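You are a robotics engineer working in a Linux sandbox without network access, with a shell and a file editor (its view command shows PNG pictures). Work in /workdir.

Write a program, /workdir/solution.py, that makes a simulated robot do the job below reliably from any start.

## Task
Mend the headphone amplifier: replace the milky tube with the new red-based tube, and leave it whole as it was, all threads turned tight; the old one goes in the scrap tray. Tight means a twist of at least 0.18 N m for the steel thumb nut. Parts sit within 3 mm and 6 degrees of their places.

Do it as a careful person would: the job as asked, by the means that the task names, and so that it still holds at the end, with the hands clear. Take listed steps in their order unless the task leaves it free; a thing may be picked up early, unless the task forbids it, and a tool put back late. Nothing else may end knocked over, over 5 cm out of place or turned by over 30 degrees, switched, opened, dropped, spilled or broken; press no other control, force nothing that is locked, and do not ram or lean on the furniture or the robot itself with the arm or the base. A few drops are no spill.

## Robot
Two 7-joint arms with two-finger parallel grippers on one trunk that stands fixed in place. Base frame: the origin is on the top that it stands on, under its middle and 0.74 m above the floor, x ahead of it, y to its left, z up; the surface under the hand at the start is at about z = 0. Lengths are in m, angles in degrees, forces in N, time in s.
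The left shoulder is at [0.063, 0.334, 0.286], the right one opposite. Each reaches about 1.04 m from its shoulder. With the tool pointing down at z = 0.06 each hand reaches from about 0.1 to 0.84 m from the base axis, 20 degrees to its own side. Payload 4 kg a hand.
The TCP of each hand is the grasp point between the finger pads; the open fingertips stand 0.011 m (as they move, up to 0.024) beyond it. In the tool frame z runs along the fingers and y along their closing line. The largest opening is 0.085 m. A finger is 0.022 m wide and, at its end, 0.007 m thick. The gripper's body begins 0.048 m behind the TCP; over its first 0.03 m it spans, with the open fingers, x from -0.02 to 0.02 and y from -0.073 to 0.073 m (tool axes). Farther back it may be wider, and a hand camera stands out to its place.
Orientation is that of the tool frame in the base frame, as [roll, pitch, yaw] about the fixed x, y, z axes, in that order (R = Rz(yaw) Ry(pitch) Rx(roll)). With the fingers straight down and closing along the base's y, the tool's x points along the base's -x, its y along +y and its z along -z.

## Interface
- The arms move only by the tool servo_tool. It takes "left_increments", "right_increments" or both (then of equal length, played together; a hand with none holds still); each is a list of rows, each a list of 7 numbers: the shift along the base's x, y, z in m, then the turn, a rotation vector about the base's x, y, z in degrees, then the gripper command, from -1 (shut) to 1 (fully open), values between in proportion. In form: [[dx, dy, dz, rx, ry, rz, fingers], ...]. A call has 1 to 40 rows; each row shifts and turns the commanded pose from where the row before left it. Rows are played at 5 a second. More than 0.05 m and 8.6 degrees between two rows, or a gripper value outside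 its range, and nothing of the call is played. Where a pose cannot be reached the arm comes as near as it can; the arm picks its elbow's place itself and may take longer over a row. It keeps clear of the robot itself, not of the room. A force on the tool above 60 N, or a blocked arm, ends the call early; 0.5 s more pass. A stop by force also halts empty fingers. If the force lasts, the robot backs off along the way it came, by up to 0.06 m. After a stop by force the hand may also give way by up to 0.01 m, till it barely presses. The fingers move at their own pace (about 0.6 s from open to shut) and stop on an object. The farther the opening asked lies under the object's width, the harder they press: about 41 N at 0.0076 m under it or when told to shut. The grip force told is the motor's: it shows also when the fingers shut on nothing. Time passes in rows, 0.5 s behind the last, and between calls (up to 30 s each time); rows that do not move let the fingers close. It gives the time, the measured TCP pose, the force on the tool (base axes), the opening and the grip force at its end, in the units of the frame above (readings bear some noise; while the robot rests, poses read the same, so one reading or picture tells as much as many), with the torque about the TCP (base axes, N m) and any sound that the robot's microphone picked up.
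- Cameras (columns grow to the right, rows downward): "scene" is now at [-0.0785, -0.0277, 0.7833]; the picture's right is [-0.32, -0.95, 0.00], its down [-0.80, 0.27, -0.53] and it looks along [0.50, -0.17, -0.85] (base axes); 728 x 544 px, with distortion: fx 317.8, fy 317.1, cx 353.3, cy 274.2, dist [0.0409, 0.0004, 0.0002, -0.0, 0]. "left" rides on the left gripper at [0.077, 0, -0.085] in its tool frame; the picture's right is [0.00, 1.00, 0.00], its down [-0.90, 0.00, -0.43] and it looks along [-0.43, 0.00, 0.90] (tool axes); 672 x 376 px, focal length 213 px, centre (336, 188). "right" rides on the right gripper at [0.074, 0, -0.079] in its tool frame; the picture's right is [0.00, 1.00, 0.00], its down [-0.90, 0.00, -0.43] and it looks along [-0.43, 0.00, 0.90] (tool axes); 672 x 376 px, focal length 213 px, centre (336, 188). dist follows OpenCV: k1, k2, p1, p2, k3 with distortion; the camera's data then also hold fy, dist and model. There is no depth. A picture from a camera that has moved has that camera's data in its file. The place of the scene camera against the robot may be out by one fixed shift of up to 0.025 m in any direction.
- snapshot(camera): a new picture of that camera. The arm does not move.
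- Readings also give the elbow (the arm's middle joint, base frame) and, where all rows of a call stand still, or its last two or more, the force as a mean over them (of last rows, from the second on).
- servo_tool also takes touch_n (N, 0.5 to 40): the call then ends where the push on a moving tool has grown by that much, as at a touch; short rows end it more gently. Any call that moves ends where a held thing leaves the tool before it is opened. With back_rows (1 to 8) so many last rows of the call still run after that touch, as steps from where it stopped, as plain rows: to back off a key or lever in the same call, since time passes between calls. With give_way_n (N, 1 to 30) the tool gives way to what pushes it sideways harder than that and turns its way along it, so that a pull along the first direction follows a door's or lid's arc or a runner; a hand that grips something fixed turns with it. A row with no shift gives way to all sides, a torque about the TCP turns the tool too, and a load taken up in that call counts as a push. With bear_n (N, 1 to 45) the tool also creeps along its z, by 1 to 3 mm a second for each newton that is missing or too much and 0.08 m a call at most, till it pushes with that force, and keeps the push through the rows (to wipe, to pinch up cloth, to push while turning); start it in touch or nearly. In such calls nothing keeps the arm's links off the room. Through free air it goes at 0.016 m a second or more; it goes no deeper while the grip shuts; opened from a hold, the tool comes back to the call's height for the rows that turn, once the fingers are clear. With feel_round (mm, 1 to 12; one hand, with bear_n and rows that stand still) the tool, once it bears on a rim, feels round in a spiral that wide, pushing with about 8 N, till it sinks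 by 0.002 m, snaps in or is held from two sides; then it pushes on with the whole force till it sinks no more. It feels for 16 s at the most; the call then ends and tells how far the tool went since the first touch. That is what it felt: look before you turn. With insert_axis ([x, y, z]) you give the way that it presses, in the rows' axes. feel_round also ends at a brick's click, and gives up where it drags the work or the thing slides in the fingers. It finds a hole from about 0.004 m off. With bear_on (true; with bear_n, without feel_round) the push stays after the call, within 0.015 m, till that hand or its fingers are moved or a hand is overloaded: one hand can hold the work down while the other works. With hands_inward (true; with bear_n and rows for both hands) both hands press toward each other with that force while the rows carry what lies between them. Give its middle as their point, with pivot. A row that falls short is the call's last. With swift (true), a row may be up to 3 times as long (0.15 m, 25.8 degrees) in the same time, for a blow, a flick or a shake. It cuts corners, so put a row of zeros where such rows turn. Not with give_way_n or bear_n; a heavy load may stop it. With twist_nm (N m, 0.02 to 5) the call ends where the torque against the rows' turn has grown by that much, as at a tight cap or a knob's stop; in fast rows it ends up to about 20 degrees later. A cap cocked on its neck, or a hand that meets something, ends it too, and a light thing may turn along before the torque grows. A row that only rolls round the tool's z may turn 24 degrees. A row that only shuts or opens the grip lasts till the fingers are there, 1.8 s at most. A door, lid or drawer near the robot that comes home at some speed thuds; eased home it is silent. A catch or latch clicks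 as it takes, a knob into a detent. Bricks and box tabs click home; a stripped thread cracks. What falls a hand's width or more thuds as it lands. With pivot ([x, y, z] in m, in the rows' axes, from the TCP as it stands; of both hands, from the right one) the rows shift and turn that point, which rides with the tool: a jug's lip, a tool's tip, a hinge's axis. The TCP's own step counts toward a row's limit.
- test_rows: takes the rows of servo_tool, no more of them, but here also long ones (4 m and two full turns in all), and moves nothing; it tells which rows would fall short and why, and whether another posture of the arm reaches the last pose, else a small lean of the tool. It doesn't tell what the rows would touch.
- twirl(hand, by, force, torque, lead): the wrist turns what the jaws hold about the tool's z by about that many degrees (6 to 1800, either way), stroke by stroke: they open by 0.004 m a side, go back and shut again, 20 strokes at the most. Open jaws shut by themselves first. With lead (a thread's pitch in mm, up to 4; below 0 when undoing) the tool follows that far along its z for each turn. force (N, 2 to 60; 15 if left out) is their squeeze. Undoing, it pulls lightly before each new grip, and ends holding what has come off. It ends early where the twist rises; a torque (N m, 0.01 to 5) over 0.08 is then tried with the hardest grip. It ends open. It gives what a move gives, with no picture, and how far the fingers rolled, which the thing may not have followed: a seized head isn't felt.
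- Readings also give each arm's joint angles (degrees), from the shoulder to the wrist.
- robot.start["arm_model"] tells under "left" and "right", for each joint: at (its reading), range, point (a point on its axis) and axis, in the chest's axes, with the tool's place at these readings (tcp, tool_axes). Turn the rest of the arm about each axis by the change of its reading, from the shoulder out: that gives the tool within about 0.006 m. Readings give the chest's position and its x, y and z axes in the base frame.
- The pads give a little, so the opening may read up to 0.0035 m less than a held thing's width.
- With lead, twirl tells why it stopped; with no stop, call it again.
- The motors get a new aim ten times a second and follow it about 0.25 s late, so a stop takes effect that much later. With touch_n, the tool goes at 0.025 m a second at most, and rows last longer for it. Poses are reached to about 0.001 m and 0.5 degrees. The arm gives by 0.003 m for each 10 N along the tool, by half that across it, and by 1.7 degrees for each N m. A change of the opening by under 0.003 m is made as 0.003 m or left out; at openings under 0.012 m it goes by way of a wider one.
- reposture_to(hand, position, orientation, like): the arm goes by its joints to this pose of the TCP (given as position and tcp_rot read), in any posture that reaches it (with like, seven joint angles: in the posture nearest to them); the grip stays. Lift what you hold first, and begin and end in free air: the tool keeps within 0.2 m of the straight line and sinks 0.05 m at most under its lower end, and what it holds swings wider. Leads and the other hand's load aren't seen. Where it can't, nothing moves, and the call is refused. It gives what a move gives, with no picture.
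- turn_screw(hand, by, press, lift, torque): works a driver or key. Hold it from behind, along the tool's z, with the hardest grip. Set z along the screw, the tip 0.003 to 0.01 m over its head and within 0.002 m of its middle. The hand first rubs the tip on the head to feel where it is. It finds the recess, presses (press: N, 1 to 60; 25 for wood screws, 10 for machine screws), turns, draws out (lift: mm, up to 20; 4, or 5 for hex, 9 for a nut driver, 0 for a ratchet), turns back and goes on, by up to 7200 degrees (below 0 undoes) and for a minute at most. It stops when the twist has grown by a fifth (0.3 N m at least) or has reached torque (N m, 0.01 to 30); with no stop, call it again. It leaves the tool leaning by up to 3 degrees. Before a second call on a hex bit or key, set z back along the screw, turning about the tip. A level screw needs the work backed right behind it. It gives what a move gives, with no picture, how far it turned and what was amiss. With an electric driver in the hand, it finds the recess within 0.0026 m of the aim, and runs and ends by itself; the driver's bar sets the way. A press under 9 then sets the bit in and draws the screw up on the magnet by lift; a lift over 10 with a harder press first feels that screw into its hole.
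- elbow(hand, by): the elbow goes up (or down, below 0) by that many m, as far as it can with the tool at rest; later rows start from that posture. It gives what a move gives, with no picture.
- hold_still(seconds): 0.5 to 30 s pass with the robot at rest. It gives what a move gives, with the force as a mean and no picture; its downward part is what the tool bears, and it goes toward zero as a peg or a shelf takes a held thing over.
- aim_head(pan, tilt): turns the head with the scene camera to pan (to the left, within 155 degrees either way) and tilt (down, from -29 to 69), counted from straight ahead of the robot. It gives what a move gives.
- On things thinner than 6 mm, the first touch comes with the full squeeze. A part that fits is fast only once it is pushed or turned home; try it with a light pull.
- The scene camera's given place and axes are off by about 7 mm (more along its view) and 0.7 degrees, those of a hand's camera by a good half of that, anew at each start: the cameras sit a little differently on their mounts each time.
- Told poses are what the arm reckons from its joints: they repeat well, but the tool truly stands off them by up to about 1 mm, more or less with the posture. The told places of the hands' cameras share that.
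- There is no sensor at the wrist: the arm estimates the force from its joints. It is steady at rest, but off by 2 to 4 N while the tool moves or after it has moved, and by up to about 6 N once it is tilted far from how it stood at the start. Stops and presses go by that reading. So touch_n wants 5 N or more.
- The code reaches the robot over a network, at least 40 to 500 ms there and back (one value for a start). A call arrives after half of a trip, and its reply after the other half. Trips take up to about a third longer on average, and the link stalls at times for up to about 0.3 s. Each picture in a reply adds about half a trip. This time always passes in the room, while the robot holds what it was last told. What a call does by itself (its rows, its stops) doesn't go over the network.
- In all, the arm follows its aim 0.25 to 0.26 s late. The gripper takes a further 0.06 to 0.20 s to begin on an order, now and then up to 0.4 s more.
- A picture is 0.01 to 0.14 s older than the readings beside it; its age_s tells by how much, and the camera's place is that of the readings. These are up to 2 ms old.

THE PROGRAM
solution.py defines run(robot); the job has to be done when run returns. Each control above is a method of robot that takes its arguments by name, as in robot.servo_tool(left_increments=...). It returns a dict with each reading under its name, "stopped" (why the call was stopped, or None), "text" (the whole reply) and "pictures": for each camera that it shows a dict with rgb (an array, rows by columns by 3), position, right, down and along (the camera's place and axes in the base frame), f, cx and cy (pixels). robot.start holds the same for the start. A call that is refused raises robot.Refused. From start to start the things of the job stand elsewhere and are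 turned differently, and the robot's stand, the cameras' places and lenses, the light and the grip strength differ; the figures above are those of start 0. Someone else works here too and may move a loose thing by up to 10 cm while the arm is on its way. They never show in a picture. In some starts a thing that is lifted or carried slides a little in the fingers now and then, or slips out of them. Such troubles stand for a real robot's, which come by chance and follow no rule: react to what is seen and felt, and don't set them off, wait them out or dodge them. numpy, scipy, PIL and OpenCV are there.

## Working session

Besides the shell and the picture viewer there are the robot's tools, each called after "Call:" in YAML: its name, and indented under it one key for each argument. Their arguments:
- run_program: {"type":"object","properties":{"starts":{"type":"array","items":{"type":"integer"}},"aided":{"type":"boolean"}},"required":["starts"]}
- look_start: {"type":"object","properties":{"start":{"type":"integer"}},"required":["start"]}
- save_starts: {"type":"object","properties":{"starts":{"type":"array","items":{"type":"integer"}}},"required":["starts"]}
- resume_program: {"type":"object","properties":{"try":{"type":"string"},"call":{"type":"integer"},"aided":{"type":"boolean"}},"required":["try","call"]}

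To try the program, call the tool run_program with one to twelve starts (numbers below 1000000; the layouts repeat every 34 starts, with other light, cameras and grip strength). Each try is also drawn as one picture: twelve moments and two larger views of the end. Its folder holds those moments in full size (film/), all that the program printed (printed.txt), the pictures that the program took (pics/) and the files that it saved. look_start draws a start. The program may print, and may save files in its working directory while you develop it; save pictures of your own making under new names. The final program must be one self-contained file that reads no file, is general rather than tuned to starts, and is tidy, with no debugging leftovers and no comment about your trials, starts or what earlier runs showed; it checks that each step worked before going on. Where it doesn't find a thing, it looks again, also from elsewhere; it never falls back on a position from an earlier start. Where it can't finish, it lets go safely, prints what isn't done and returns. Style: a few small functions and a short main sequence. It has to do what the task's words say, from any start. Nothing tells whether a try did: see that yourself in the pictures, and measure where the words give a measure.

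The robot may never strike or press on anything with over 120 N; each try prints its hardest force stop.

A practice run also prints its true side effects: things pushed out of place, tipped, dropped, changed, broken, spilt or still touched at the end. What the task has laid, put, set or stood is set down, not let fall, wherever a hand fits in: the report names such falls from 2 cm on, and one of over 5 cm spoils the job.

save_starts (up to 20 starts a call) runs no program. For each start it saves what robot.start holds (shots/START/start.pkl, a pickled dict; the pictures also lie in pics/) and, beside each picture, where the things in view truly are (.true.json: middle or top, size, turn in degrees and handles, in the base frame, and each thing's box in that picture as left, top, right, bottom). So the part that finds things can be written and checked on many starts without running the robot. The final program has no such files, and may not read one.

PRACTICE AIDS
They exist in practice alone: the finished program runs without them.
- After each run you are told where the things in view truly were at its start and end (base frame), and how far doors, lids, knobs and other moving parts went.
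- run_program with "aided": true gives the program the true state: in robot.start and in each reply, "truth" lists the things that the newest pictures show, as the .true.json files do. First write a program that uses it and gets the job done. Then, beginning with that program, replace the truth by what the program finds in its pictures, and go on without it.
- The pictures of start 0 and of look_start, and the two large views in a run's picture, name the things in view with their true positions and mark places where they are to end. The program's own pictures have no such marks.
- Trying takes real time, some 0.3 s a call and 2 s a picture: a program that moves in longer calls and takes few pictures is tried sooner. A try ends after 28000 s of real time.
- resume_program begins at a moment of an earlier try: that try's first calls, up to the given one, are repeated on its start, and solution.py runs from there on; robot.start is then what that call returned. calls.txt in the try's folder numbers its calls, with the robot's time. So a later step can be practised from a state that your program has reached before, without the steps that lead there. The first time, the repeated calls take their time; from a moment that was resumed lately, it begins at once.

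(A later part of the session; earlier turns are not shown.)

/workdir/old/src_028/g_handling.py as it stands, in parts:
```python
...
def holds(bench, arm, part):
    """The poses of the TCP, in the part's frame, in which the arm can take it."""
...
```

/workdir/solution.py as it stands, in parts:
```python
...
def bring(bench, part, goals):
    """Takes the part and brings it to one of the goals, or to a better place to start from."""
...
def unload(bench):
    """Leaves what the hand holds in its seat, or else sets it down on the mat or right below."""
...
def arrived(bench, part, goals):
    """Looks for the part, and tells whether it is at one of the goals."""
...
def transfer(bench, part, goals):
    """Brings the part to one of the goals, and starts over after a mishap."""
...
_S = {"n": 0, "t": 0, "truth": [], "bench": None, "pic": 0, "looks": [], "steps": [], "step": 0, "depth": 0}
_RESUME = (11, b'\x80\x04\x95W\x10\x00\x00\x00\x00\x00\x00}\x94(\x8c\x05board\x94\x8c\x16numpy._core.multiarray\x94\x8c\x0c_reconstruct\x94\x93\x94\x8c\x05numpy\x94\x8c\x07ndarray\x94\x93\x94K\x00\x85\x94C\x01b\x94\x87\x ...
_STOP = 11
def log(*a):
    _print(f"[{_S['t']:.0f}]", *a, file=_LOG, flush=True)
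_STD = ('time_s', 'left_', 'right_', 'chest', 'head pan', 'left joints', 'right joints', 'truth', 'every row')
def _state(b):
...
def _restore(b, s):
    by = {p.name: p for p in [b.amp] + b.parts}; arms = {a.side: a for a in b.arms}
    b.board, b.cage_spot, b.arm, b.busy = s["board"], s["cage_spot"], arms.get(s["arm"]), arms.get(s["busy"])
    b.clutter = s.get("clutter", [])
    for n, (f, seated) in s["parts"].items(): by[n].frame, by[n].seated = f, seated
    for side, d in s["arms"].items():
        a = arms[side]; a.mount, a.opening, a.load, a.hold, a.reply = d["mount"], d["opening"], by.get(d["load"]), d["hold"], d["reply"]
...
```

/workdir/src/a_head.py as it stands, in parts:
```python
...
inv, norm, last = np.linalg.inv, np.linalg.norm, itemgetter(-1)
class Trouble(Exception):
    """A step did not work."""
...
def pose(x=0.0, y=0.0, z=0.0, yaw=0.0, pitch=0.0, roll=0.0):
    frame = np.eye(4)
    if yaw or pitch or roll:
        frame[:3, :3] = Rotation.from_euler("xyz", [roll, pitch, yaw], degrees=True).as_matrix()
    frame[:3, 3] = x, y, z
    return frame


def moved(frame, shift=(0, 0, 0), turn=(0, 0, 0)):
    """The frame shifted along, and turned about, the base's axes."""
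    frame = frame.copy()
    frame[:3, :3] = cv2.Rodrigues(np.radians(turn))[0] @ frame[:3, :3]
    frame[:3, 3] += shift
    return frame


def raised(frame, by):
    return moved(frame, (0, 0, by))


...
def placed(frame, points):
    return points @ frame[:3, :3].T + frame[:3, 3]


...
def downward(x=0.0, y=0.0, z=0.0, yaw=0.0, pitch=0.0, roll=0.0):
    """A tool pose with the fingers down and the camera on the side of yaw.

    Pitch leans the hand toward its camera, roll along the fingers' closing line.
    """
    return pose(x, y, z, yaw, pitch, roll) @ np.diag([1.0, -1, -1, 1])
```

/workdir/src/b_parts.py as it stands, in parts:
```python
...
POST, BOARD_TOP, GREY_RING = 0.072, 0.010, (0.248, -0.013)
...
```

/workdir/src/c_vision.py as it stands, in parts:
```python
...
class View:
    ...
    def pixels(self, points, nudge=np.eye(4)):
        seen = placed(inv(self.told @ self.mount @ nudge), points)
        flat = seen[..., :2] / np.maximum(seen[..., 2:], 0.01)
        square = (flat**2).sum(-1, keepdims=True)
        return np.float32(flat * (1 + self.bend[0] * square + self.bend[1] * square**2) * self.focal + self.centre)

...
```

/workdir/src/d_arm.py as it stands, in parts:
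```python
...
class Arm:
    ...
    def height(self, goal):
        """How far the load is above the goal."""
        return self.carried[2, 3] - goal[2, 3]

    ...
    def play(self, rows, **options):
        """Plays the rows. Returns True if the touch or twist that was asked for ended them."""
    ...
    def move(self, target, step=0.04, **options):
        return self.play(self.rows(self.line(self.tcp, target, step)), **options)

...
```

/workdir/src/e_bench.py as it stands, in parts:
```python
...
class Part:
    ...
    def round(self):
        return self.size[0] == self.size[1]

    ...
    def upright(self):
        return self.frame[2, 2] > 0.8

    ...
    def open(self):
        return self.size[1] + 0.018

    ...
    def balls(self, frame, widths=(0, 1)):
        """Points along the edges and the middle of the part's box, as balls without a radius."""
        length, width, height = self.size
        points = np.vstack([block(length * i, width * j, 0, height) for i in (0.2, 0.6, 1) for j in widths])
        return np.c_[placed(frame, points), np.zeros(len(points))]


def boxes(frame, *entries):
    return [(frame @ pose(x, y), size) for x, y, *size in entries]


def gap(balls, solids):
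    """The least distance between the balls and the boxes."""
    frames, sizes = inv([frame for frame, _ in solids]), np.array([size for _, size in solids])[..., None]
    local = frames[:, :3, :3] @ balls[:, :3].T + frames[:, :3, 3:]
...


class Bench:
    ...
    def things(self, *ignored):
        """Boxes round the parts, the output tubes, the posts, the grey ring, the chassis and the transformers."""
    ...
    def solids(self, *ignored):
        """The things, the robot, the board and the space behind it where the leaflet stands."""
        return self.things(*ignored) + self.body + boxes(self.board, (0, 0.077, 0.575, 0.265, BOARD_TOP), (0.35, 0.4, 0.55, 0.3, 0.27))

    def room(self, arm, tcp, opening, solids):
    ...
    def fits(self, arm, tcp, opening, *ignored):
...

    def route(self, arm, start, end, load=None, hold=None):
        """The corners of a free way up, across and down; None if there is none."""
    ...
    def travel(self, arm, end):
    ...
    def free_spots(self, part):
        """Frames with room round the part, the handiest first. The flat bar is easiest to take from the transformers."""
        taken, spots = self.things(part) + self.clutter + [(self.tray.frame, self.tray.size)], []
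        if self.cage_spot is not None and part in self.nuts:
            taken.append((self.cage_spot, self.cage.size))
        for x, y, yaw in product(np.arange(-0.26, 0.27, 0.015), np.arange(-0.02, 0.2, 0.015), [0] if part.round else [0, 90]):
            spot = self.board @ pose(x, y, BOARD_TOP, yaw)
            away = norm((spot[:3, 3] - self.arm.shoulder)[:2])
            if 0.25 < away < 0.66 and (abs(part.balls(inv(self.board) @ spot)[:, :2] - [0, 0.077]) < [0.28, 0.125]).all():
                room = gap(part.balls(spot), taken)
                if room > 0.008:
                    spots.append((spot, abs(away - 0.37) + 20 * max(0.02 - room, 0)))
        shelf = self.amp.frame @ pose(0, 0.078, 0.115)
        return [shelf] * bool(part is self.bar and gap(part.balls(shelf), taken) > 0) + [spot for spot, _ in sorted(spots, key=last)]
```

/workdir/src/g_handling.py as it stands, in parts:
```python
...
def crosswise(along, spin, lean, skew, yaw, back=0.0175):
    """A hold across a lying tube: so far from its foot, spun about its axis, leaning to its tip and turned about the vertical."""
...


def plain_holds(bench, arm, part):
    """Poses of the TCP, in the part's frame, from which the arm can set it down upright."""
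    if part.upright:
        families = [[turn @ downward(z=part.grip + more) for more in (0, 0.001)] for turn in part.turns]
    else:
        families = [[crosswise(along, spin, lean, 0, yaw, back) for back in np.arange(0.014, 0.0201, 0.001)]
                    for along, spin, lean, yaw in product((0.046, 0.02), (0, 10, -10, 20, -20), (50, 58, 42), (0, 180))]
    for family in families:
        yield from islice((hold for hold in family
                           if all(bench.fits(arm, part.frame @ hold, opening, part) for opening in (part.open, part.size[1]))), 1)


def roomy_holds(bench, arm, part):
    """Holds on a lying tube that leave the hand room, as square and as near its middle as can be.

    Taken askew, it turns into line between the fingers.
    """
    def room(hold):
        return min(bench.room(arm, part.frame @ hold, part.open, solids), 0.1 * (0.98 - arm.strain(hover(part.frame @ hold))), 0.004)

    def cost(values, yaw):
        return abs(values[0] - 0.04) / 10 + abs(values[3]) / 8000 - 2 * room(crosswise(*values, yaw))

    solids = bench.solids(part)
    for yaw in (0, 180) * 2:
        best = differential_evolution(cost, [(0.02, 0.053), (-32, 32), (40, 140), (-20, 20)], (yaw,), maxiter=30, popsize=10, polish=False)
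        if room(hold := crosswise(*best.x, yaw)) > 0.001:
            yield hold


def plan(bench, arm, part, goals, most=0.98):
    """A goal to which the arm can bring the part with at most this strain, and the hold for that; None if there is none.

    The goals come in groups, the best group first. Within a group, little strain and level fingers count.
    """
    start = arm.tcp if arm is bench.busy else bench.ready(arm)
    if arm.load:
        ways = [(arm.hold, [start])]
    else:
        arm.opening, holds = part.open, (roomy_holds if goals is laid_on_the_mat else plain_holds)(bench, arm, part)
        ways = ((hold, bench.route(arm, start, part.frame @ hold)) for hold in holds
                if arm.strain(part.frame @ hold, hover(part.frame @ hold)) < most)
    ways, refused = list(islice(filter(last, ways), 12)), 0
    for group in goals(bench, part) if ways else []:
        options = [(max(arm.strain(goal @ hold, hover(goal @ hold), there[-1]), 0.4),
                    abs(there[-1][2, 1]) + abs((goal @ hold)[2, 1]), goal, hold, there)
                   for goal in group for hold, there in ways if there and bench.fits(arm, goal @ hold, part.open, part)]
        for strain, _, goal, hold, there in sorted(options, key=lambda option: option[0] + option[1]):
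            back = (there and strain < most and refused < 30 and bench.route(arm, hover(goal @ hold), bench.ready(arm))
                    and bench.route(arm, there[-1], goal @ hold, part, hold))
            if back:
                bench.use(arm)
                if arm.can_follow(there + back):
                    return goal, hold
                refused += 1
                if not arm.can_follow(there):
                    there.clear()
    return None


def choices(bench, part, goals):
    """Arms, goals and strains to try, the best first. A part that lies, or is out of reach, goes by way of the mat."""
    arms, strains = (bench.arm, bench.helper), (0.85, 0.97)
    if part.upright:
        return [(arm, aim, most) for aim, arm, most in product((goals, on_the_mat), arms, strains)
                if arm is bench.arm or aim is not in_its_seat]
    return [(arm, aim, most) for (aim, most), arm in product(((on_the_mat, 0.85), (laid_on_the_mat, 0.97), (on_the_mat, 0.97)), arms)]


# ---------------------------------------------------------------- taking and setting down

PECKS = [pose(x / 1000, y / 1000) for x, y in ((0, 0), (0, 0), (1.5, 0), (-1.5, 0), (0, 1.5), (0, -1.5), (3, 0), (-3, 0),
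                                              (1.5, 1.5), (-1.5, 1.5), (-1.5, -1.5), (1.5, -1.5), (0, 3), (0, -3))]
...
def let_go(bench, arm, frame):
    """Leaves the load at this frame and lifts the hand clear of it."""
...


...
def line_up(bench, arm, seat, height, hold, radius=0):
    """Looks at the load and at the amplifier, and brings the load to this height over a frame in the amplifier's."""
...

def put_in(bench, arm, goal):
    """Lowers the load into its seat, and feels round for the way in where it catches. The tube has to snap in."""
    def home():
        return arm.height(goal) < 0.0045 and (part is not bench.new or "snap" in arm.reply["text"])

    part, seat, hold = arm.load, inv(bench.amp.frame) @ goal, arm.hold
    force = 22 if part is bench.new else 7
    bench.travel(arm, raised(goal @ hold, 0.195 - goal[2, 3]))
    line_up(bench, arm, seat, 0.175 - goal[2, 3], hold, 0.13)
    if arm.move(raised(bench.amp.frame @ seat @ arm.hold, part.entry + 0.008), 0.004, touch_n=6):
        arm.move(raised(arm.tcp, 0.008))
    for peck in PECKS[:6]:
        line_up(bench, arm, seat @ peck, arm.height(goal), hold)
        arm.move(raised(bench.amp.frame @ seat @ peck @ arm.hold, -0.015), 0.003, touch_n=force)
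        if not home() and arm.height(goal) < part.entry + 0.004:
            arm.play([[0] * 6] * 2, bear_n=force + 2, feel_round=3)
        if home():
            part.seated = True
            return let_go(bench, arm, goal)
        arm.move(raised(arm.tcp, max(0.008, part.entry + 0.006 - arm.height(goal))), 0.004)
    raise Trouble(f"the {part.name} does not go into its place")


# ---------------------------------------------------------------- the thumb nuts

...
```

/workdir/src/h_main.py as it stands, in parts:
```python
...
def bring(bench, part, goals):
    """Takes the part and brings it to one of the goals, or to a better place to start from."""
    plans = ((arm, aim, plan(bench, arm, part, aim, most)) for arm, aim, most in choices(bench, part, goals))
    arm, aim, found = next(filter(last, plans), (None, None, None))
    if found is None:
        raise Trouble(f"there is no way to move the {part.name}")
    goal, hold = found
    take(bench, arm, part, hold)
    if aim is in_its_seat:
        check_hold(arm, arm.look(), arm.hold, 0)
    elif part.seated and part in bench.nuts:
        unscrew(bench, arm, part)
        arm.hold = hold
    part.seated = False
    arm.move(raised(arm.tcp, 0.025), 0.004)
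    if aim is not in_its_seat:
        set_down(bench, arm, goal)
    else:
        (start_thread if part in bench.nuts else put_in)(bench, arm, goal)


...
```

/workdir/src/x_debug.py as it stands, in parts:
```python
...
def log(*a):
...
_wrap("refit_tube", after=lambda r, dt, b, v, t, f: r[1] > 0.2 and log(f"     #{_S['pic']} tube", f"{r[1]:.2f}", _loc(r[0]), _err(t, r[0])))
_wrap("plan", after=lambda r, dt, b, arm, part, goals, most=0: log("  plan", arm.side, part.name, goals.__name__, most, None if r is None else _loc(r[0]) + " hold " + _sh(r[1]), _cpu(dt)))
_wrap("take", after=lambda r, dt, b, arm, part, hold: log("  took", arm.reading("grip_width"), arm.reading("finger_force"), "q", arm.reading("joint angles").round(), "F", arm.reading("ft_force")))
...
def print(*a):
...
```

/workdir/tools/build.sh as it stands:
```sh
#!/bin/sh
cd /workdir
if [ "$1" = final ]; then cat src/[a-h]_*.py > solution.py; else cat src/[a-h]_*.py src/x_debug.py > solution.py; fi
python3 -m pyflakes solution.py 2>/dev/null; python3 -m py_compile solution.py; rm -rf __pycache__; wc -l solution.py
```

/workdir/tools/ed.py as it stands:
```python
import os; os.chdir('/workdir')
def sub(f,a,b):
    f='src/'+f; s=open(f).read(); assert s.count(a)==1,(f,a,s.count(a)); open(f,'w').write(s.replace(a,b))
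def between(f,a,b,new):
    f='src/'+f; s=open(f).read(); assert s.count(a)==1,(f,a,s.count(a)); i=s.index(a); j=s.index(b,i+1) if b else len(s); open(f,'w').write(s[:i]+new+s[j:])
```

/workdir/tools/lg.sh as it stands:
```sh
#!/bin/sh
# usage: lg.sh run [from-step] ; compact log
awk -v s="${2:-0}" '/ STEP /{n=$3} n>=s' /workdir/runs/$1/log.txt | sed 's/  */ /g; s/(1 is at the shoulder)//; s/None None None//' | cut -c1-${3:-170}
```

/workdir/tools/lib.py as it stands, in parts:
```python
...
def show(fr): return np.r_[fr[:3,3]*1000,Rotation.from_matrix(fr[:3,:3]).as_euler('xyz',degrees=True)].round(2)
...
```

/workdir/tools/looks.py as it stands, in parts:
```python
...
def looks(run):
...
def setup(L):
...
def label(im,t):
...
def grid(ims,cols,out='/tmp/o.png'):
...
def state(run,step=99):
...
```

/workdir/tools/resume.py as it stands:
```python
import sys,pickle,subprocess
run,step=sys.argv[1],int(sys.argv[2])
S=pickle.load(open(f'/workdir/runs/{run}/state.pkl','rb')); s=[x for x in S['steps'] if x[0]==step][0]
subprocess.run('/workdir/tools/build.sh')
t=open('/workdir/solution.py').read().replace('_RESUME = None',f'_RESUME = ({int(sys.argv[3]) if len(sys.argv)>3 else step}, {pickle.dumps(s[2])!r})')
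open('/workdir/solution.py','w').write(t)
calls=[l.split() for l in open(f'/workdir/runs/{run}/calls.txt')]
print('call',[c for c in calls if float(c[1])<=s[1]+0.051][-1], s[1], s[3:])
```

```bash
cd /workdir && grep "GRID\|held\|heard" runs/044_start27/log.txt | cut -c1-1200; for f in runs/0[34]*/log.txt; do grep -B2 "not where it was" $f | grep "standing\|#.* tube" | tail -2 | cut -c1-100 | sed "s|^|$(basename $(dirname $f)) |"; done | tail -30
```

```text
[538]      #3 held new tube d -0.3 0.7 61.1 / 180 0 -90 err [-0.5 -0.6 -0.5] w 0.0256
[546]      #4 held new tube d 0.3 0.6 61.9 / 180 0 -90 err [-0.9 -1.5  2.6] w 0.0256
[553]      #5 held new tube d -0.0 0.7 61.1 / 180 0 -90 err [-0.6 -1.3  3.9] w 0.0256
[651] GRID 0,0: 11.2 foot 0.068 t0; 1,0: 10.7 foot 0.067 t0; -1,0: 12.2 foot 0.069 t0; 2,0: 10.8 foot 0.067 t0; -2,0: 12.5 foot 0.069 t0; 0,1: 10.7 foot 0.067 t0; 1,1: 10.8 foot 0.067 t0; -1,1: 12.4 foot 0.069 t0; 2,1: 11.5 foot 0.068 t0; -2,1: 12.5 foot 0.069 t0; 0,-1: 12.0 foot 0.069 t0; 1,-1: 11.1 foot 0.068 t1; -1,-1: 12.5 foot 0.069 t1; 2,-1: 10.7 foot 0.067 t0; -2,-1: 12.6 foot 0.069 t1; 0,2: 12.4 foot 0.069 t0; 1,2: 11.2 foot 0.068 t1; -1,2: 12.3 foot 0.069 t0; 2,2: 10.7 foot 0.067 t1; -2,2: 12.3 foot 0.069 t1; 0,-2: 12.2 foot 0.069 t1; 1,-2: 12.0 foot 0.069 t1; -1,-2: 12.4 foot 0.069 t1; 2,-2: 12.3 foot 0.069 t1; -2,-2: 12.3 foot 0.069 t1
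034_start10 [190]      #32 tube 0.44 300.3 -174.6 14.7 / 180 89 -144 err [ 5.9 -6.9  0. ] tilt 92
034_start10 [190]      #32 tube 0.44 299.9 -174.5 14.7 / 179 89 -145 err [ 5.6 -6.8 -0.1] tilt 92
034_start11 [72]      #9 tube 0.42 247.7 61.3 24.6 / -176 89 134 err [ 1.1 -0.2 -0.1] tilt 92
034_start11 [72]      #9 tube 0.47 250.9 63.4 24.6 / 176 89 115 err [-0.9  2.7 -0.1] tilt 92
034_start14 [815]      #62 standing right thumb nut sup 0.76 -255.3 75.9 10.0 / 0 0 0 err [ 0.5 -0.2 -0.5] 
043_start27 [818]      #59 standing shield sup 0.70 -82.2 164.7 10.0 / 0 0 -0 err [-0.9 -0.9  0. ] 
043_start29 [621]      #50 standing cage sup 0.63 115.3 160.9 10.0 / 0 0 0 err [1.2 0.2 0. ] yaw 0.2 
043_start29 [624]      #51 standing cage sup 0.67 167.6 180.1 10.0 / 0 0 2 err [ 0.6 -0.1  0. ] yaw 0.7 cpu 3.4
043_start30 [737]      #59 standing left thumb nut sup 0.83 -154.9 86.9 10.0 / 0 0 -180 err [ 0.7 -1.  -0.5] 
043_start30 [738]      #60 standing left thumb nut sup 0.84 -138.9 136.5 10.0 / 0 0 -180 err [-14.7   4.9  -0.5]
```

```bash
cd /workdir && cat > /tmp/v.py <<'EOF'
exec(open('/workdir/tools/looks.py').read())
ims=[]
for run,n in (('040_start10',4),('043_start29',51),('043_start24',5),('043_start29',4)):
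    L=looks(run)[n-1]; b,arm,v=setup(L); t=[t for t in L.truth if 'leaflet' in t['name']]
    im=cv2.cvtColor(v.raw,cv2.COLOR_RGB2BGR).copy()
    if t:
        t=t[0]; print(run,t)
        F=pose(*t['centre'][:2],0,t['yaw']); d=t['size'][1]/2
        for back,col in ((0.134,(0,0,255)),(0.0965,(0,255,0))):
            P=np.array([[-.21,-d,0],[.21,-d,0],[.21,-d+back,0.265],[-.21,-d+back,0.265],[-.21,-d,0]])
            pts=np.vstack([np.linspace(a,c,30) for a,c in zip(P,P[1:])])
            for p in v.pixels(placed(F,pts)):
                if abs(p).max()<2000: cv2.circle(im,tuple(map(int,p)),1,col,-1)
    ims.append(label(im,run+str(n)))
grid(ims,2)
EOF
python3 /tmp/v.py
```

```text
043_start29 {'name': 'amp leaflet', 'centre': [0.534, -0.446, 0.133], 'size': [0.42, 0.193, 0.265], 'yaw': -89.0, 'tilt': 0, 'foot_top_z': [0.0, 0.265]}
```

View /tmp/o.png

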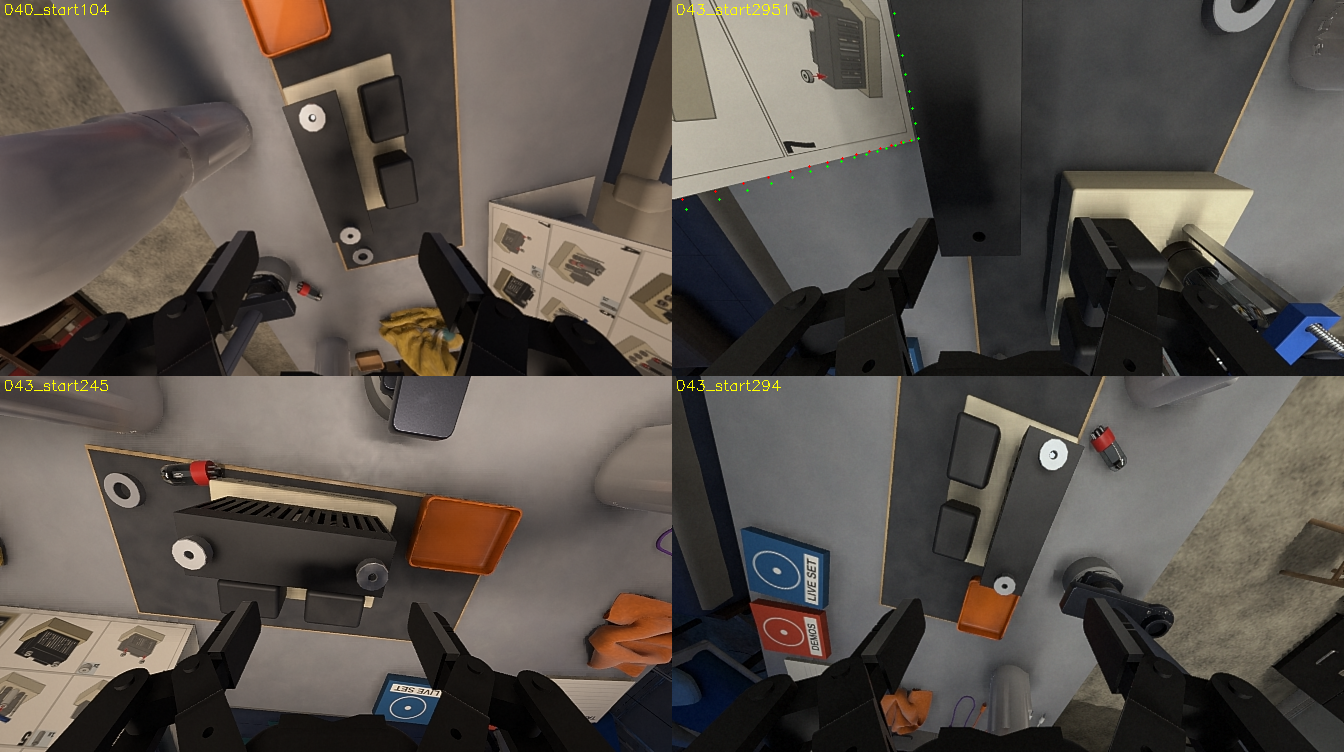

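```bash
cd /workdir && cat > /tmp/e.py <<'EOF'
exec(open('/workdir/tools/ed.py').read())
between('g_handling.py','def put_in(','# ---------------------------------------------------------------- the thumb nuts','''def put_in(bench, arm, goal):
    """Lowers the load into its seat, and where it catches tries again a little to the side.

    The tube has to snap in. The other parts are held firmly enough to feel round for the way in.
    """
    part, seat, hold = arm.load, inv(bench.amp.frame) @ goal, arm.hold
    snaps = part is bench.new
    bench.travel(arm, raised(goal @ hold, 0.195 - goal[2, 3]))
    line_up(bench, arm, seat, 0.175 - goal[2, 3], hold, 0.13)
    if arm.move(raised(bench.amp.frame @ seat @ arm.hold, part.entry + 0.008), 0.004, touch_n=6):
        arm.move(raised(arm.tcp, 0.008))
    for peck in PECKS if snaps else PECKS[:6]:
        line_up(bench, arm, seat @ peck, arm.height(goal), hold)
        arm.move(raised(bench.amp.frame @ seat @ peck @ arm.hold, -0.015), 0.003, touch_n=22 if snaps else 7)
        if not snaps and 0.0045 < arm.height(goal) < part.entry + 0.004:
            arm.play([[0] * 6] * 2, bear_n=9, feel_round=3)
        if "snap" in arm.reply["text"] if snaps else arm.height(goal) < 0.0045:
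            part.seated = True
            return let_go(bench, arm, goal)
        arm.move(raised(arm.tcp, max(0.01, part.entry + 0.008 - arm.height(goal))), 0.004)
    raise Trouble(f"the {part.name} does not go into its place")


''')
sub('e_bench.py','''        """The things, the robot, the board and the space behind it where the leaflet stands."""
        return self.things(*ignored) + self.body + boxes(self.board, (0, 0.077, 0.575, 0.265, BOARD_TOP), (0.35, 0.4, 0.55, 0.3, 0.27))
''','''        """The things, the robot, the board and the space behind it where the leaflet leans."""
        leaflet = boxes(self.board @ pose(0.35, 0.215, roll=-25), (0, 0.15, 0.55, 0.3, 0.3))
        return self.things(*ignored) + self.body + boxes(self.board, (0, 0.077, 0.575, 0.265, BOARD_TOP)) + leaflet
''')
EOF
python3 /tmp/e.py; tools/build.sh; cat tools/offline.py; cat > tools/moved.py <<'EOF'
exec(open('/workdir/tools/looks.py').read())
import os,random
from multiprocessing import Pool
STEP={11:'new',12:'shield',13:'bar',14:'cage',15:0,17:1}
def first(b,part,goals):
    for a,g,most in choices(b,part,goals):
        f=plan(b,a,part,g,most)
        if f: return a,g,f
    return None,None,None
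def one(job):
    run,step,seed=job; rng=np.random.default_rng(seed)
    try: b=state(run,step)
    except IndexError: return None
    for a in b.arms: a.can_follow=lambda c:True
    b.use=lambda arm:None
    p=b.nuts[STEP[step]] if step>14 else getattr(b,STEP[step])
    for _ in range(200):
        a=rng.uniform(0,6.28); r=rng.uniform(0.04,0.1)
        f=moved(p.frame,(r*np.cos(a),r*np.sin(a),0),(0,0,rng.uniform(-15,15))); f[2,3]=BOARD_TOP
        if (abs(p.balls(inv(b.board)@f)[:,:2]-[0,0.077])<[0.29,0.135]).all() and gap(p.balls(raised(f,0.001)),b.things(p)+[(b.tray.frame,b.tray.size)])>0.005: break
    else: return None
    p.frame=f; g0=gap(p.balls(raised(f,0.001)),b.things(p)); a,g,r=first(b,p,in_its_seat)
    return p.name.split()[-1],run,seed,'FAIL' if r is None else g.__name__+('' if a is b.arm else '_H'),show(inv(b.board)@f).round().tolist(),round(g0*1000)
if __name__=='__main__':
    runs=sorted(os.path.basename(d) for d in glob.glob('/workdir/runs/04[03]_*'))
    steps=[int(x) for x in sys.argv[2:]] or STEP
    jobs=[(r,s,hash((i,s,k))%100000) for i,r in enumerate(runs) for s in steps for k in range(int(sys.argv[1]))]
    import collections; C=collections.Counter()
    with Pool(os.cpu_count()) as P:
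        for r in P.imap_unordered(one,jobs):
            if r:
                C[r[0],r[3]]+=1
                if r[3]=='FAIL' and C[r[0],r[3]]<8: print(r)
    print(sorted(C.items()))
EOF
nproc; time python3 tools/moved.py 3
```

```text
1331 solution.py
exec(open('/workdir/tools/lib.py').read())
import pickle
class R:
    def __init__(s,k): s.start=pickle.load(open(f'/workdir/shots/{k}/start.pkl','rb'))
Arm.can_follow=lambda s,c: True
Bench.use=lambda s,a: None
def tube_truth(k):
    t=truth(k).get('red-based tube')
    return t
def mk(k,noise=0):
    T=truth(k); b=Bench(R(k)); c=T['tube cage']; n=np.random.randn(3)*noise
    b.board=pose(c['centre'][0]+n[0]*0.001,c['centre'][1]+n[1]*0.001,0,c['yaw']+n[2]*0.3); b.update(b.amp,b.board)
    b.tray.frame=b.board@pose(-0.218,-0.008,0.01)
    b.arm=min(b.arms,key=lambda a:abs(norm((b.board[:3,3]-a.shoulder)[:2])-0.44)); return b,T
def draw_map(b,extra=[]):
    im=np.full((420,760,3),255,np.uint8); f=lambda p:(placed(inv(b.board),p)[:,:2]*[1000,-1000]+[380,280]).astype(np.int32)
    for fr,s in b.solids()+extra:
        cv2.polylines(im,[cv2.convexHull(f(placed(fr,block(*s[:2],0,s[2]))))],True,(0,0,0) if s[2]>0.011 else (200,0,0))
    return im
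2
('bar', '040_start0', 22153, 'FAIL', [-66.0, 138.0, 10.0, 0.0, 0.0, 13.0], 8)
('bar', '040_start0', 52450, 'FAIL', [-31.0, 163.0, 10.0, 0.0, 0.0, 3.0], 40)
('bar', '040_start0', 99259, 'FAIL', [-20.0, 151.0, 10.0, 0.0, 0.0, 1.0], 30)
('nut', '040_start0', 69529, 'FAIL', [-88.0, 145.0, 10.0, 0.0, 0.0, -5.0], 21)
('bar', '040_start1', 44455, 'FAIL', [-75.0, 128.0, 10.0, 0.0, 0.0, 10.0], 5)
('cage', '040_start1', 821, 'FAIL', [34.0, 164.0, 10.0, 0.0, 0.0, -5.0], 20)
('bar', '040_start10', 68445, 'FAIL', [-50.0, 127.0, 10.0, 0.0, 0.0, 4.0], 6)
('bar', '040_start10', 66870, 'FAIL', [22.0, 145.0, 10.0, 0.0, 0.0, -5.0], 8)
('bar', '040_start10', 70504, 'FAIL', [-35.0, 151.0, 10.0, 0.0, 0.0, 13.0], 15)
('nut', '040_start10', 26308, 'FAIL', [93.0, 137.0, 10.0, 0.0, 0.0, -137.0], 9)
('cage', '040_start14', 58964, 'FAIL', [46.0, 156.0, 10.0, 0.0, 0.0, 4.0], 11)
('tube', '040_start18', 16585, 'FAIL', [-72.0, 130.0, 10.0, 0.0, 0.0, 85.0], 9)
('tube', '040_start21', 61781, 'FAIL', [226.0, 101.0, 10.0, 0.0, 0.0, 95.0], 5)
('tube', '040_start21', 60206, 'FAIL', [227.0, 97.0, 10.0, 0.0, 0.0, 104.0], 5)
('tube', '040_start21', 58631, 'FAIL', [227.0, 72.0, 10.0, 0.0, 0.0, 100.0], 6)
('cage', '040_start22', 55705, 'FAIL', [20.0, 164.0, 10.0, 0.0, 0.0, 9.0], 13)
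('cage', '040_start22', 59339, 'FAIL', [57.0, 148.0, 10.0, 0.0, 0.0, -8.0], 5)
('shield', '040_start3', 19465, 'FAIL', [-25.0, 150.0, 10.0, 0.0, 0.0, 94.0], 23)
('shield', '040_start3', 72656, 'FAIL', [-6.0, 164.0, 10.0, 0.0, 0.0, 103.0], 5)
('cage', '040_start4', 47779, 'FAIL', [-89.0, 165.0, 10.0, 0.0, 0.0, 9.0], 22)
('cage', '040_start5', 50264, 'FAIL', [74.0, 147.0, 10.0, 0.0, 0.0, -11.0], 7)
('cage', '040_start5', 53898, 'FAIL', [60.0, 163.0, 10.0, 0.0, 0.0, 7.0], 15)
('nut', '040_start5', 21083, 'FAIL', [-149.0, 69.0, 10.0, 0.0, 0.0, -13.0], 10)
('tube', '040_start6', 92388, 'FAIL', [-66.0, 133.0, 10.0, 0.0, 0.0, 79.0], 5)
('tube', '040_start6', 96022, 'FAIL', [-67.0, 128.0, 10.0, 0.0, 0.0, 79.0], 5)
('tube', '040_start6', 94447, 'FAIL', [-67.0, 132.0, 10.0, 0.0, 0.0, 82.0], 8)
('nut', '043_start27', 92529, 'FAIL', [-96.0, 147.0, 10.0, 0.0, 0.0, -172.0], 19)
('nut', '043_start27', 47779, 'FAIL', [-107.0, 138.0, 10.0, 0.0, 0.0, -169.0], 10)
('nut', '043_start30', 49162, 'FAIL', [-84.0, 155.0, 10.0, 0.0, 0.0, 173.0], 32)
('nut', '043_start30', 17857, 'FAIL', [-136.0, 78.0, 10.0, 0.0, 0.0, 4.0], 9)
[(('bar', 'FAIL'), 33), (('cage', 'FAIL'), 18), (('cage', 'in_its_seat'), 39), (('cage', 'on_the_mat'), 9), (('nut', 'FAIL'), 9), (('nut', 'in_its_seat'), 111), (('shield', 'FAIL'), 2), (('shield', 'in_its_seat'), 62), (('shield', 'on_the_mat'), 2), (('tube', 'FAIL'), 13), (('tube', 'in_its_seat'), 58)]
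real	1m1.290s
user	1m59.827s
sys	0m0.461s
```

```bash
cd /workdir && cat > /tmp/e.py <<'EOF'
exec(open('/workdir/tools/ed.py').read())
between('g_handling.py','def plain_holds(','def roomy_holds(','''def first_that_fit(bench, arm, part, families):
    for family in families:
        yield from islice((hold for hold in family
                           if all(bench.fits(arm, part.frame @ hold, opening, part) for opening in (part.open, part.size[1]))), 1)


def plain_holds(bench, arm, part):
    """Poses of the TCP, in the part's frame, from which the arm can set it down upright."""
    if part.upright:
        families = [[turn @ downward(z=part.grip + more) for more in (0, 0.001)] for turn in part.turns]
    else:
        families = [[crosswise(along, spin, lean, 0, yaw, back) for back in np.arange(0.014, 0.0201, 0.001)]
                    for along, spin, lean, yaw in product((0.046, 0.02), (0, 10, -10, 20, -20), (50, 58, 42), (0, 180))]
    return first_that_fit(bench, arm, part, families)


def cramped_holds(bench, arm, part):
    """Holds on a standing part that are higher up, off its middle or leaning."""
    shifts = dict.fromkeys(np.array([0, 1, -1, 2, -2]) * (part.size[0] - part.size[1]) / 5)
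    heights = np.arange(part.grip - 0.022, part.size[2] - min(0.012, part.size[2] / 2 - 0.001), 0.002)
    return first_that_fit(bench, arm, part, ([turn @ pose(x, 0, z, pitch=lean) @ downward(z=0.022) for z in heights]
                                             for lean, x, turn in product((0, -15, 15, -30, -45), shifts, part.turns)))


''')
sub('g_handling.py','def plan(bench, arm, part, goals, most=0.98):','def plan(bench, arm, part, goals, most=0.98, holds=plain_holds):')
sub('g_handling.py','''        arm.opening, holds = part.open, (roomy_holds if goals is laid_on_the_mat else plain_holds)(bench, arm, part)
        ways = ((hold, bench.route(arm, start, part.frame @ hold)) for hold in holds
''','''        arm.opening = part.open
        ways = ((hold, bench.route(arm, start, part.frame @ hold)) for hold in holds(bench, arm, part)
''')
between('g_handling.py','def choices(','# ---------------------------------------------------------------- taking','''def choices(bench, part, goals):
    """Arms, goals, strains and holds to try, the best first. A part that lies, or is hard to get at, goes by way of the mat."""
    arms = bench.arm, bench.helper
    if part.upright:
        ways = (goals, plain_holds), (on_the_mat, plain_holds), (on_the_mat, cramped_holds)
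        return [(arm, aim, most, holds) for (aim, holds), arm, most in product(ways, arms, (0.85, 0.97))
                if arm is bench.arm or aim is not in_its_seat]
    ways = (on_the_mat, 0.85, plain_holds), (laid_on_the_mat, 0.97, roomy_holds), (on_the_mat, 0.97, plain_holds)
    return [(arm, *way) for way, arm in product(ways, arms)]


''')
sub('h_main.py','''plan(bench, arm, part, aim, most)) for arm, aim, most in choices''','''plan(bench, arm, part, aim, *how)) for arm, aim, *how in choices''')
sub('x_debug.py','goals, most=0: log("  plan", arm.side, part.name, goals.__name__, most,','goals, most=0, holds=plain_holds: log("  plan", arm.side, part.name, goals.__name__, most, holds.__name__[:5],')
EOF
python3 /tmp/e.py; tools/build.sh; sed -i 's/for a,g,most in choices(b,part,goals):/for a,g,*how in choices(b,part,goals):/; s/f=plan(b,a,part,g,most)/f=plan(b,a,part,g,*how)/' tools/moved.py tools/dry.py;  time python3 tools/moved.py 3
```

```text
1345 solution.py
('bar', '040_start0', 22153, 'FAIL', [-66.0, 138.0, 10.0, 0.0, 0.0, 13.0], 8)
('bar', '040_start0', 52450, 'FAIL', [-31.0, 163.0, 10.0, 0.0, 0.0, 3.0], 40)
('bar', '040_start0', 99259, 'FAIL', [-20.0, 151.0, 10.0, 0.0, 0.0, 1.0], 30)
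('bar', '040_start1', 44455, 'FAIL', [-75.0, 128.0, 10.0, 0.0, 0.0, 10.0], 5)
('bar', '040_start10', 68445, 'FAIL', [-50.0, 127.0, 10.0, 0.0, 0.0, 4.0], 6)
('bar', '040_start10', 66870, 'FAIL', [22.0, 145.0, 10.0, 0.0, 0.0, -5.0], 8)
('bar', '040_start10', 70504, 'FAIL', [-35.0, 151.0, 10.0, 0.0, 0.0, 13.0], 15)
('tube', '040_start18', 16585, 'FAIL', [-72.0, 130.0, 10.0, 0.0, 0.0, 85.0], 9)
('nut', '040_start5', 21083, 'FAIL', [-149.0, 69.0, 10.0, 0.0, 0.0, -13.0], 10)
('tube', '040_start6', 92388, 'FAIL', [-66.0, 133.0, 10.0, 0.0, 0.0, 79.0], 5)
('tube', '040_start6', 96022, 'FAIL', [-67.0, 128.0, 10.0, 0.0, 0.0, 79.0], 5)
('tube', '040_start6', 94447, 'FAIL', [-67.0, 132.0, 10.0, 0.0, 0.0, 82.0], 8)
('tube', '043_start30', 27103, 'FAIL', [-60.0, 135.0, 10.0, 0.0, 0.0, 75.0], 10)
('tube', '043_start30', 61034, 'FAIL', [-63.0, 131.0, 10.0, 0.0, 0.0, 100.0], 8)
('tube', '043_start30', 5784, 'FAIL', [-60.0, 130.0, 10.0, 0.0, 0.0, 95.0], 7)
[(('bar', 'FAIL'), 33), (('cage', 'in_its_seat'), 39), (('cage', 'on_the_mat'), 27), (('nut', 'FAIL'), 1), (('nut', 'in_its_seat'), 111), (('nut', 'on_the_mat'), 7), (('nut', 'on_the_mat_H'), 1), (('shield', 'in_its_seat'), 62), (('shield', 'on_the_mat'), 4), (('tube', 'FAIL'), 8), (('tube', 'in_its_seat'), 58), (('tube', 'on_the_mat'), 5)]
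real	1m57.142s
user	3m49.011s
sys	0m0.570s
```

```bash
cd /workdir && cat > /tmp/e.py <<'EOF'
exec(open('/workdir/tools/ed.py').read())
sub('e_bench.py','20 * max(0.02 - room, 0)','12 * max(0.035 - room, 0)')
EOF
python3 /tmp/e.py; python3 tools/resume.py 043_start26 11 && cat >> solution.py <<'EOF'
def mend(bench):
    _S["step"] = 10; transfer(bench, bench.nuts[0], on_the_mat) if 0 else None
    _S["step"] = 11; _restore(bench, _pickle.loads(_RESUME[1])); _S["depth"] = 1
    global choices
    for part, lean, x, up in ((bench.nuts[0], -45, 0, 0), (bench.nuts[1], 15, 0, 0), (bench.nuts[0], -30, 0, 0.002), (bench.new, -45, 0, 0), (bench.new, 15, 0, 0.016), (bench.shield, -45, 0, 0.01), (bench.shield, -30, 0, 0),
                          (bench.cage, 0, 0.049, 0.014), (bench.cage, -30, -0.049, 0), (bench.cage, 15, 0.024, 0.01), (bench.bar, -30, 0.058, 0)):
        def forced(bench, arm, part):
            return first_that_fit(bench, arm, part, ([turn @ pose(x, 0, part.grip - 0.022 + up + k * 0.002, pitch=lean) @ downward(z=0.022) for k in range(4)] for turn in part.turns))
        choices = lambda *a: [(bench.arm, on_the_mat, 0.97, forced)]
        log("TEST", part.name, lean, x, up)
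        try:
            bring(bench, part, on_the_mat); log("ARR", arrived(bench, part, on_the_mat))
        except Trouble as t:
            log("TROUBLE", t); unload(bench)
EOF
```

```text
1345 solution.py
call ['278', '626.4', 's', 'servo_tool'] 626.4 (279,)
```

Call:
resume_program:
  try: "043_start26"
  call: 278
  aided: true

```text
start 26: the program ran to its end; ended at 912 s after 165 calls; force stops 0; side effects: none; picture: runs/045_start26/film.png
truly, at the start (base frame, m): tube shield middle [0.183, -0.1, 0.097], turned -90.0 degrees; tube cage middle [0.183, -0.1, 0.105], turned -90.0 degrees; red-based tube middle [0.173, -0.459, 0.014], turned 95.0 degrees; steel thumb nut middle [0.183, -0.028, 0.158], turned -90.0 degrees; steel thumb nut middle [0.183, -0.172, 0.158], turned -90.0 degrees; scrap top [0.175, 0.118, 0.014], turned -90.0 degrees; headphone amplifier middle [0.215, -0.1, 0.085], turned -90.0 degrees; blue tape carton middle [0.565, 0.16, 0.009], turned -93.0 degrees; black project board middle [0.26, -0.1, 0.011], turned -90.0 degrees; amp leaflet middle [0.527, -0.574, 0.133], turned -92.0 degrees
truly, at the end (base frame, m): tube shield middle [0.281, 0.147, 0.048], turned 150.0 degrees; retainer bar middle [0.256, -0.098, 0.118], turned -90.0 degrees; tube cage middle [0.342, -0.123, 0.056], turned -90.0 degrees; output tube middle [0.18, -0.058, 0.096], turned -90.0 degrees; output tube middle [0.181, -0.142, 0.096], turned -90.0 degrees; red-based tube middle [0.343, 0.011, 0.046], turned 57.0 degrees; steel thumb nut middle [0.342, 0.086, 0.018], turned 164.0 degrees; steel thumb nut middle [0.357, 0.146, 0.018], turned -15.0 degrees; milky tube middle [0.178, 0.116, 0.028], turned 124.0 degrees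; scrap top [0.175, 0.118, 0.014], turned -90.0 degrees; yellow band t-shirt middle [0.273, -0.665, 0.035], its own corners (two of the hem, then the upper outer ends) [[0.193, -0.659, 0.002], [0.272, -0.639, 0.001], [0.291, -0.763, 0.001], [0.213, -0.592, 0.003]], the middle of its top edge [0.366, -0.717, 0.002], 18% lying open; blue patch plug middle [0.02, 0.607, 0.006], turned 0.0 degrees; small brown tray middle [0.098, -0.768, 0.009], turned -90.0 degrees; orange patch lead middle [0.07, 0.563, 0.003]; blue patch plug middle [-0.02, 0.607, 0.006], turned 0.0 degrees; blue patch lead middle [0.0, 0.507, 0.003]
end 11 cpu 14
```

```bash
cd /workdir && tools/lg.sh 045_start26 0 135 | grep -v "plan \|let go"
```

```text
[0] TEST left thumb nut -45 0 0
[0] TROUBLE there is no way to move the left thumb nut
[0] TEST right thumb nut 15 0 0
[631] #1 standing right thumb nut sup 0.84 -228.2 175.1 10.0 / 0 0 -0 err [-0.1 -0.9 -0.5] 
[633] #2 standing right thumb nut sup 0.84 -228.3 175.0 10.0 / 0 0 -0 err [-0.2 -0.8 -0.5] 
[637] took 0.0252 33.8 q [ 43. 41. 14. 107. -13. 48. 10.] F [ 0. -0.1 2.2]
[650] push True from -243.5 181.1 98.7 / 0 0 -1 to -243.4 181.4 9.7 / -0 0 -0 F [-0.5 0.2 4.4]
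[653] #3 standing right thumb nut sup 0.85 -244.1 175.0 10.0 / 0 0 0 err [-0.2 -1. -0.5] 
[653] ARR True
[653] TEST left thumb nut -30 0 0.002
[660] #4 standing left thumb nut sup 0.85 -170.1 144.8 10.0 / 0 0 0 err [-0.2 -0.1 -0.5] 
[662] #5 standing left thumb nut sup 0.86 -170.1 144.5 10.0 / 0 0 0 err [-0.5 -0.1 -0.5] 
[666] took 0.0252 33.0 q [ 10. 41. -11. 122. -46. 32. 143.] F [0. 1.1 0.6]
[680] push True from -183.9 165.6 100.4 / 0 0 -0 to -183.6 166.1 9.7 / 0 0 -1 F [0.3 1.5 2.7]
[682] #6 standing left thumb nut sup 0.85 -185.3 159.8 10.0 / 0 0 -0 err [-0.2 0.2 -0.5] 
[682] ARR True
[682] TEST new tube -45 0 0
[688] #7 tube 0.67 -110.1 159.0 10.0 / 0 0 90 err [-0.8 1. -0.5]
[690] #8 tube 0.62 -110.0 159.3 10.0 / 0 0 90 err [-0.6 0.8 -0.5]
[697] took 0.0255 38.0 q [ 16. 54. -12. 90. -28. 67. 143.] F [-1.9 1.3 1.8]
[709] push True from -108.6 164.9 100.2 / -0 0 89 to -108.6 164.9 10.4 / -0 0 90 F [-3. 1.3 3.7]
[712] #9 tube 0.64 -110.5 159.7 10.0 / 0 0 90 err [-1.1 0.3 -0.5]
[712] ARR True
[712] TEST new tube 15 0 0.016
[722] #10 tube 0.44 -109.3 160.8 10.0 / 0 0 90 err [ 0. -0.8 -0.5]
[722] #10 tube 0.44 -109.1 160.6 10.0 / 0 0 90 err [-0.2 -1. -0.5]
[726] #11 tube 0.43 -109.7 160.9 10.0 / 0 0 90 err [ 0.1 -0.5 -0.5]
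[726] #11 tube 0.22 -107.4 151.3 10.0 / 0 0 90 err [-9.4 -2.7 -0.5]
[732] took 0.026 37.7 q [ 56. 41. 24. 97. -28. 61. -18.] F [0.1 0.5 2.8]
[747] push True from -108.8 165.0 100.3 / 0 -0 -1 to -108.6 165.3 10.2 / 0 -0 -0 F [-0.7 -0.2 3.8]
[750] #12 tube 0.53 -109.5 159.4 10.0 / 0 0 90 err [-1.4 -0.7 -0.5]
[750] #12 tube 0.21 -118.2 157.1 10.0 / 0 0 90 err [-3.7 8. -0.5]
[750] ARR True
[750] TEST shield -45 0 0.01
[758] #13 standing shield sup 0.85 -155.7 84.2 10.0 / 0 0 -0 err [-0.7 0.4 0. ] 
[759] #14 standing shield sup 0.89 -155.8 84.4 10.0 / 0 0 -0 err [-0.5 0.5 0. ] 
[766] took 0.038 42.7 q [ 21. 52. -18. 91. -11. 76. 149.] F [-2. 1.5 2.4]
[786] push True from -244.6 106.6 99.9 / -0 -0 -120 to -244.1 106.3 9.4 / 0 0 -120 F [ 0.1 -1. 3.7]
[788] #15 standing shield sup 0.84 -243.4 99.3 10.0 / 0 0 -120 err [0.1 0.1 0. ] 
[788] ARR True
[788] TEST shield -30 0 0
[799] #16 standing shield sup 0.86 -243.7 98.8 10.0 / 0 0 -120 err [-0.4 0.3 0. ] 
[801] #17 standing shield sup 0.90 -243.4 99.0 10.0 / 0 0 -120 err [-0.2 0.1 0. ] 
[809] took 0.038 41.9 q [ -9. 33. -22. 132. -33. 32. 139.] F [-1. 1.3 1.6]
[821] push True from -243.9 106.5 100.0 / 0 0 -120 to -245.0 106.7 9.9 / 0 0 -120 F [-0.1 1.3 1.6]
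[824] #18 standing shield sup 0.87 -246.2 99.0 10.0 / 0 0 -120 err [-0.2 -0.1 0. ] 
[824] ARR True
[824] TEST cage 0 0.049 0.014
[830] #19 standing cage sup 0.74 114.9 159.2 10.0 / 0 0 1 err [-0.9 -0.1 0. ] yaw 0.7 
[833] #20 standing cage sup 0.65 115.0 158.7 10.0 / 0 0 1 err [-1.4 -0.1 0. ] yaw 0.9 
[838] took 0.0564 42.7 q [65. 58. 1. 49. -1. 74. 25.] F [ 0.2 -0.3 2.1]
[851] push True from 26.0 165.0 99.3 / 0 0 -1 to 25.9 163.9 10.1 / 0 0 -1 F [-1.3 0.3 1.9]
[854] #21 standing cage sup 0.67 24.6 159.2 10.0 / 0 0 -1 err [-1.2 0.3 0. ] yaw 0.4 
[854] ARR True
[854] TEST cage -30 -0.049 0
[854] TROUBLE there is no way to move the cage
[854] TEST cage 15 0.024 0.01
[858] #22 standing cage sup 0.68 25.0 159.4 10.0 / 0 0 -1 err [-1. -0.1 0. ] yaw 0.3 
[861] #23 standing cage sup 0.74 25.3 159.2 10.0 / 0 0 -1 err [-1.2 -0.4 0. ] yaw 0.4 
[866] took 0.0559 42.6 q [64. 54. 1. 59. 6. 80. 26.] F [-0.8 0.9 2.9]
[878] push True from 26.5 164.8 100.6 / -0 -0 -1 to 25.4 164.0 10.1 / 0 0 -0 F [-1.3 2.4 3.3]
[880] #24 standing cage sup 0.63 24.1 158.7 10.0 / 0 0 0 err [-0.7 -0.2 -0. ] yaw 0.4 
[880] ARR True
[880] TEST retainer bar -30 0.058 0
[885] #25 standing retainer bar sup 0.88 0.3 74.5 115.0 / 0 0 1 err [-1. -0.7 1. ] yaw 0.7 
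[886] #26 standing retainer bar sup 0.86 0.3 74.5 115.0 / 0 0 0 err [-1. -0.7 1. ] yaw 0.7 
[892] took 0.0179 28.1 q [ 43. 28. -21. 116. -22. 12. 50.] F [ 0.1 -0.3 -0.6]
[900] push True from 1.4 79.2 192.4 / -0 -0 -0 to 0.2 77.8 114.7 / -0 -0 0 F [-0.1 -0.3 2.1]
[903] #27 standing retainer bar sup 0.87 -1.3 72.7 115.0 / 0 0 0 err [-0.8 -0.1 1. ] yaw 0.3 
[903] ARR True
```

```bash
cd /workdir && tools/build.sh
```

```text
1345 solution.py
```

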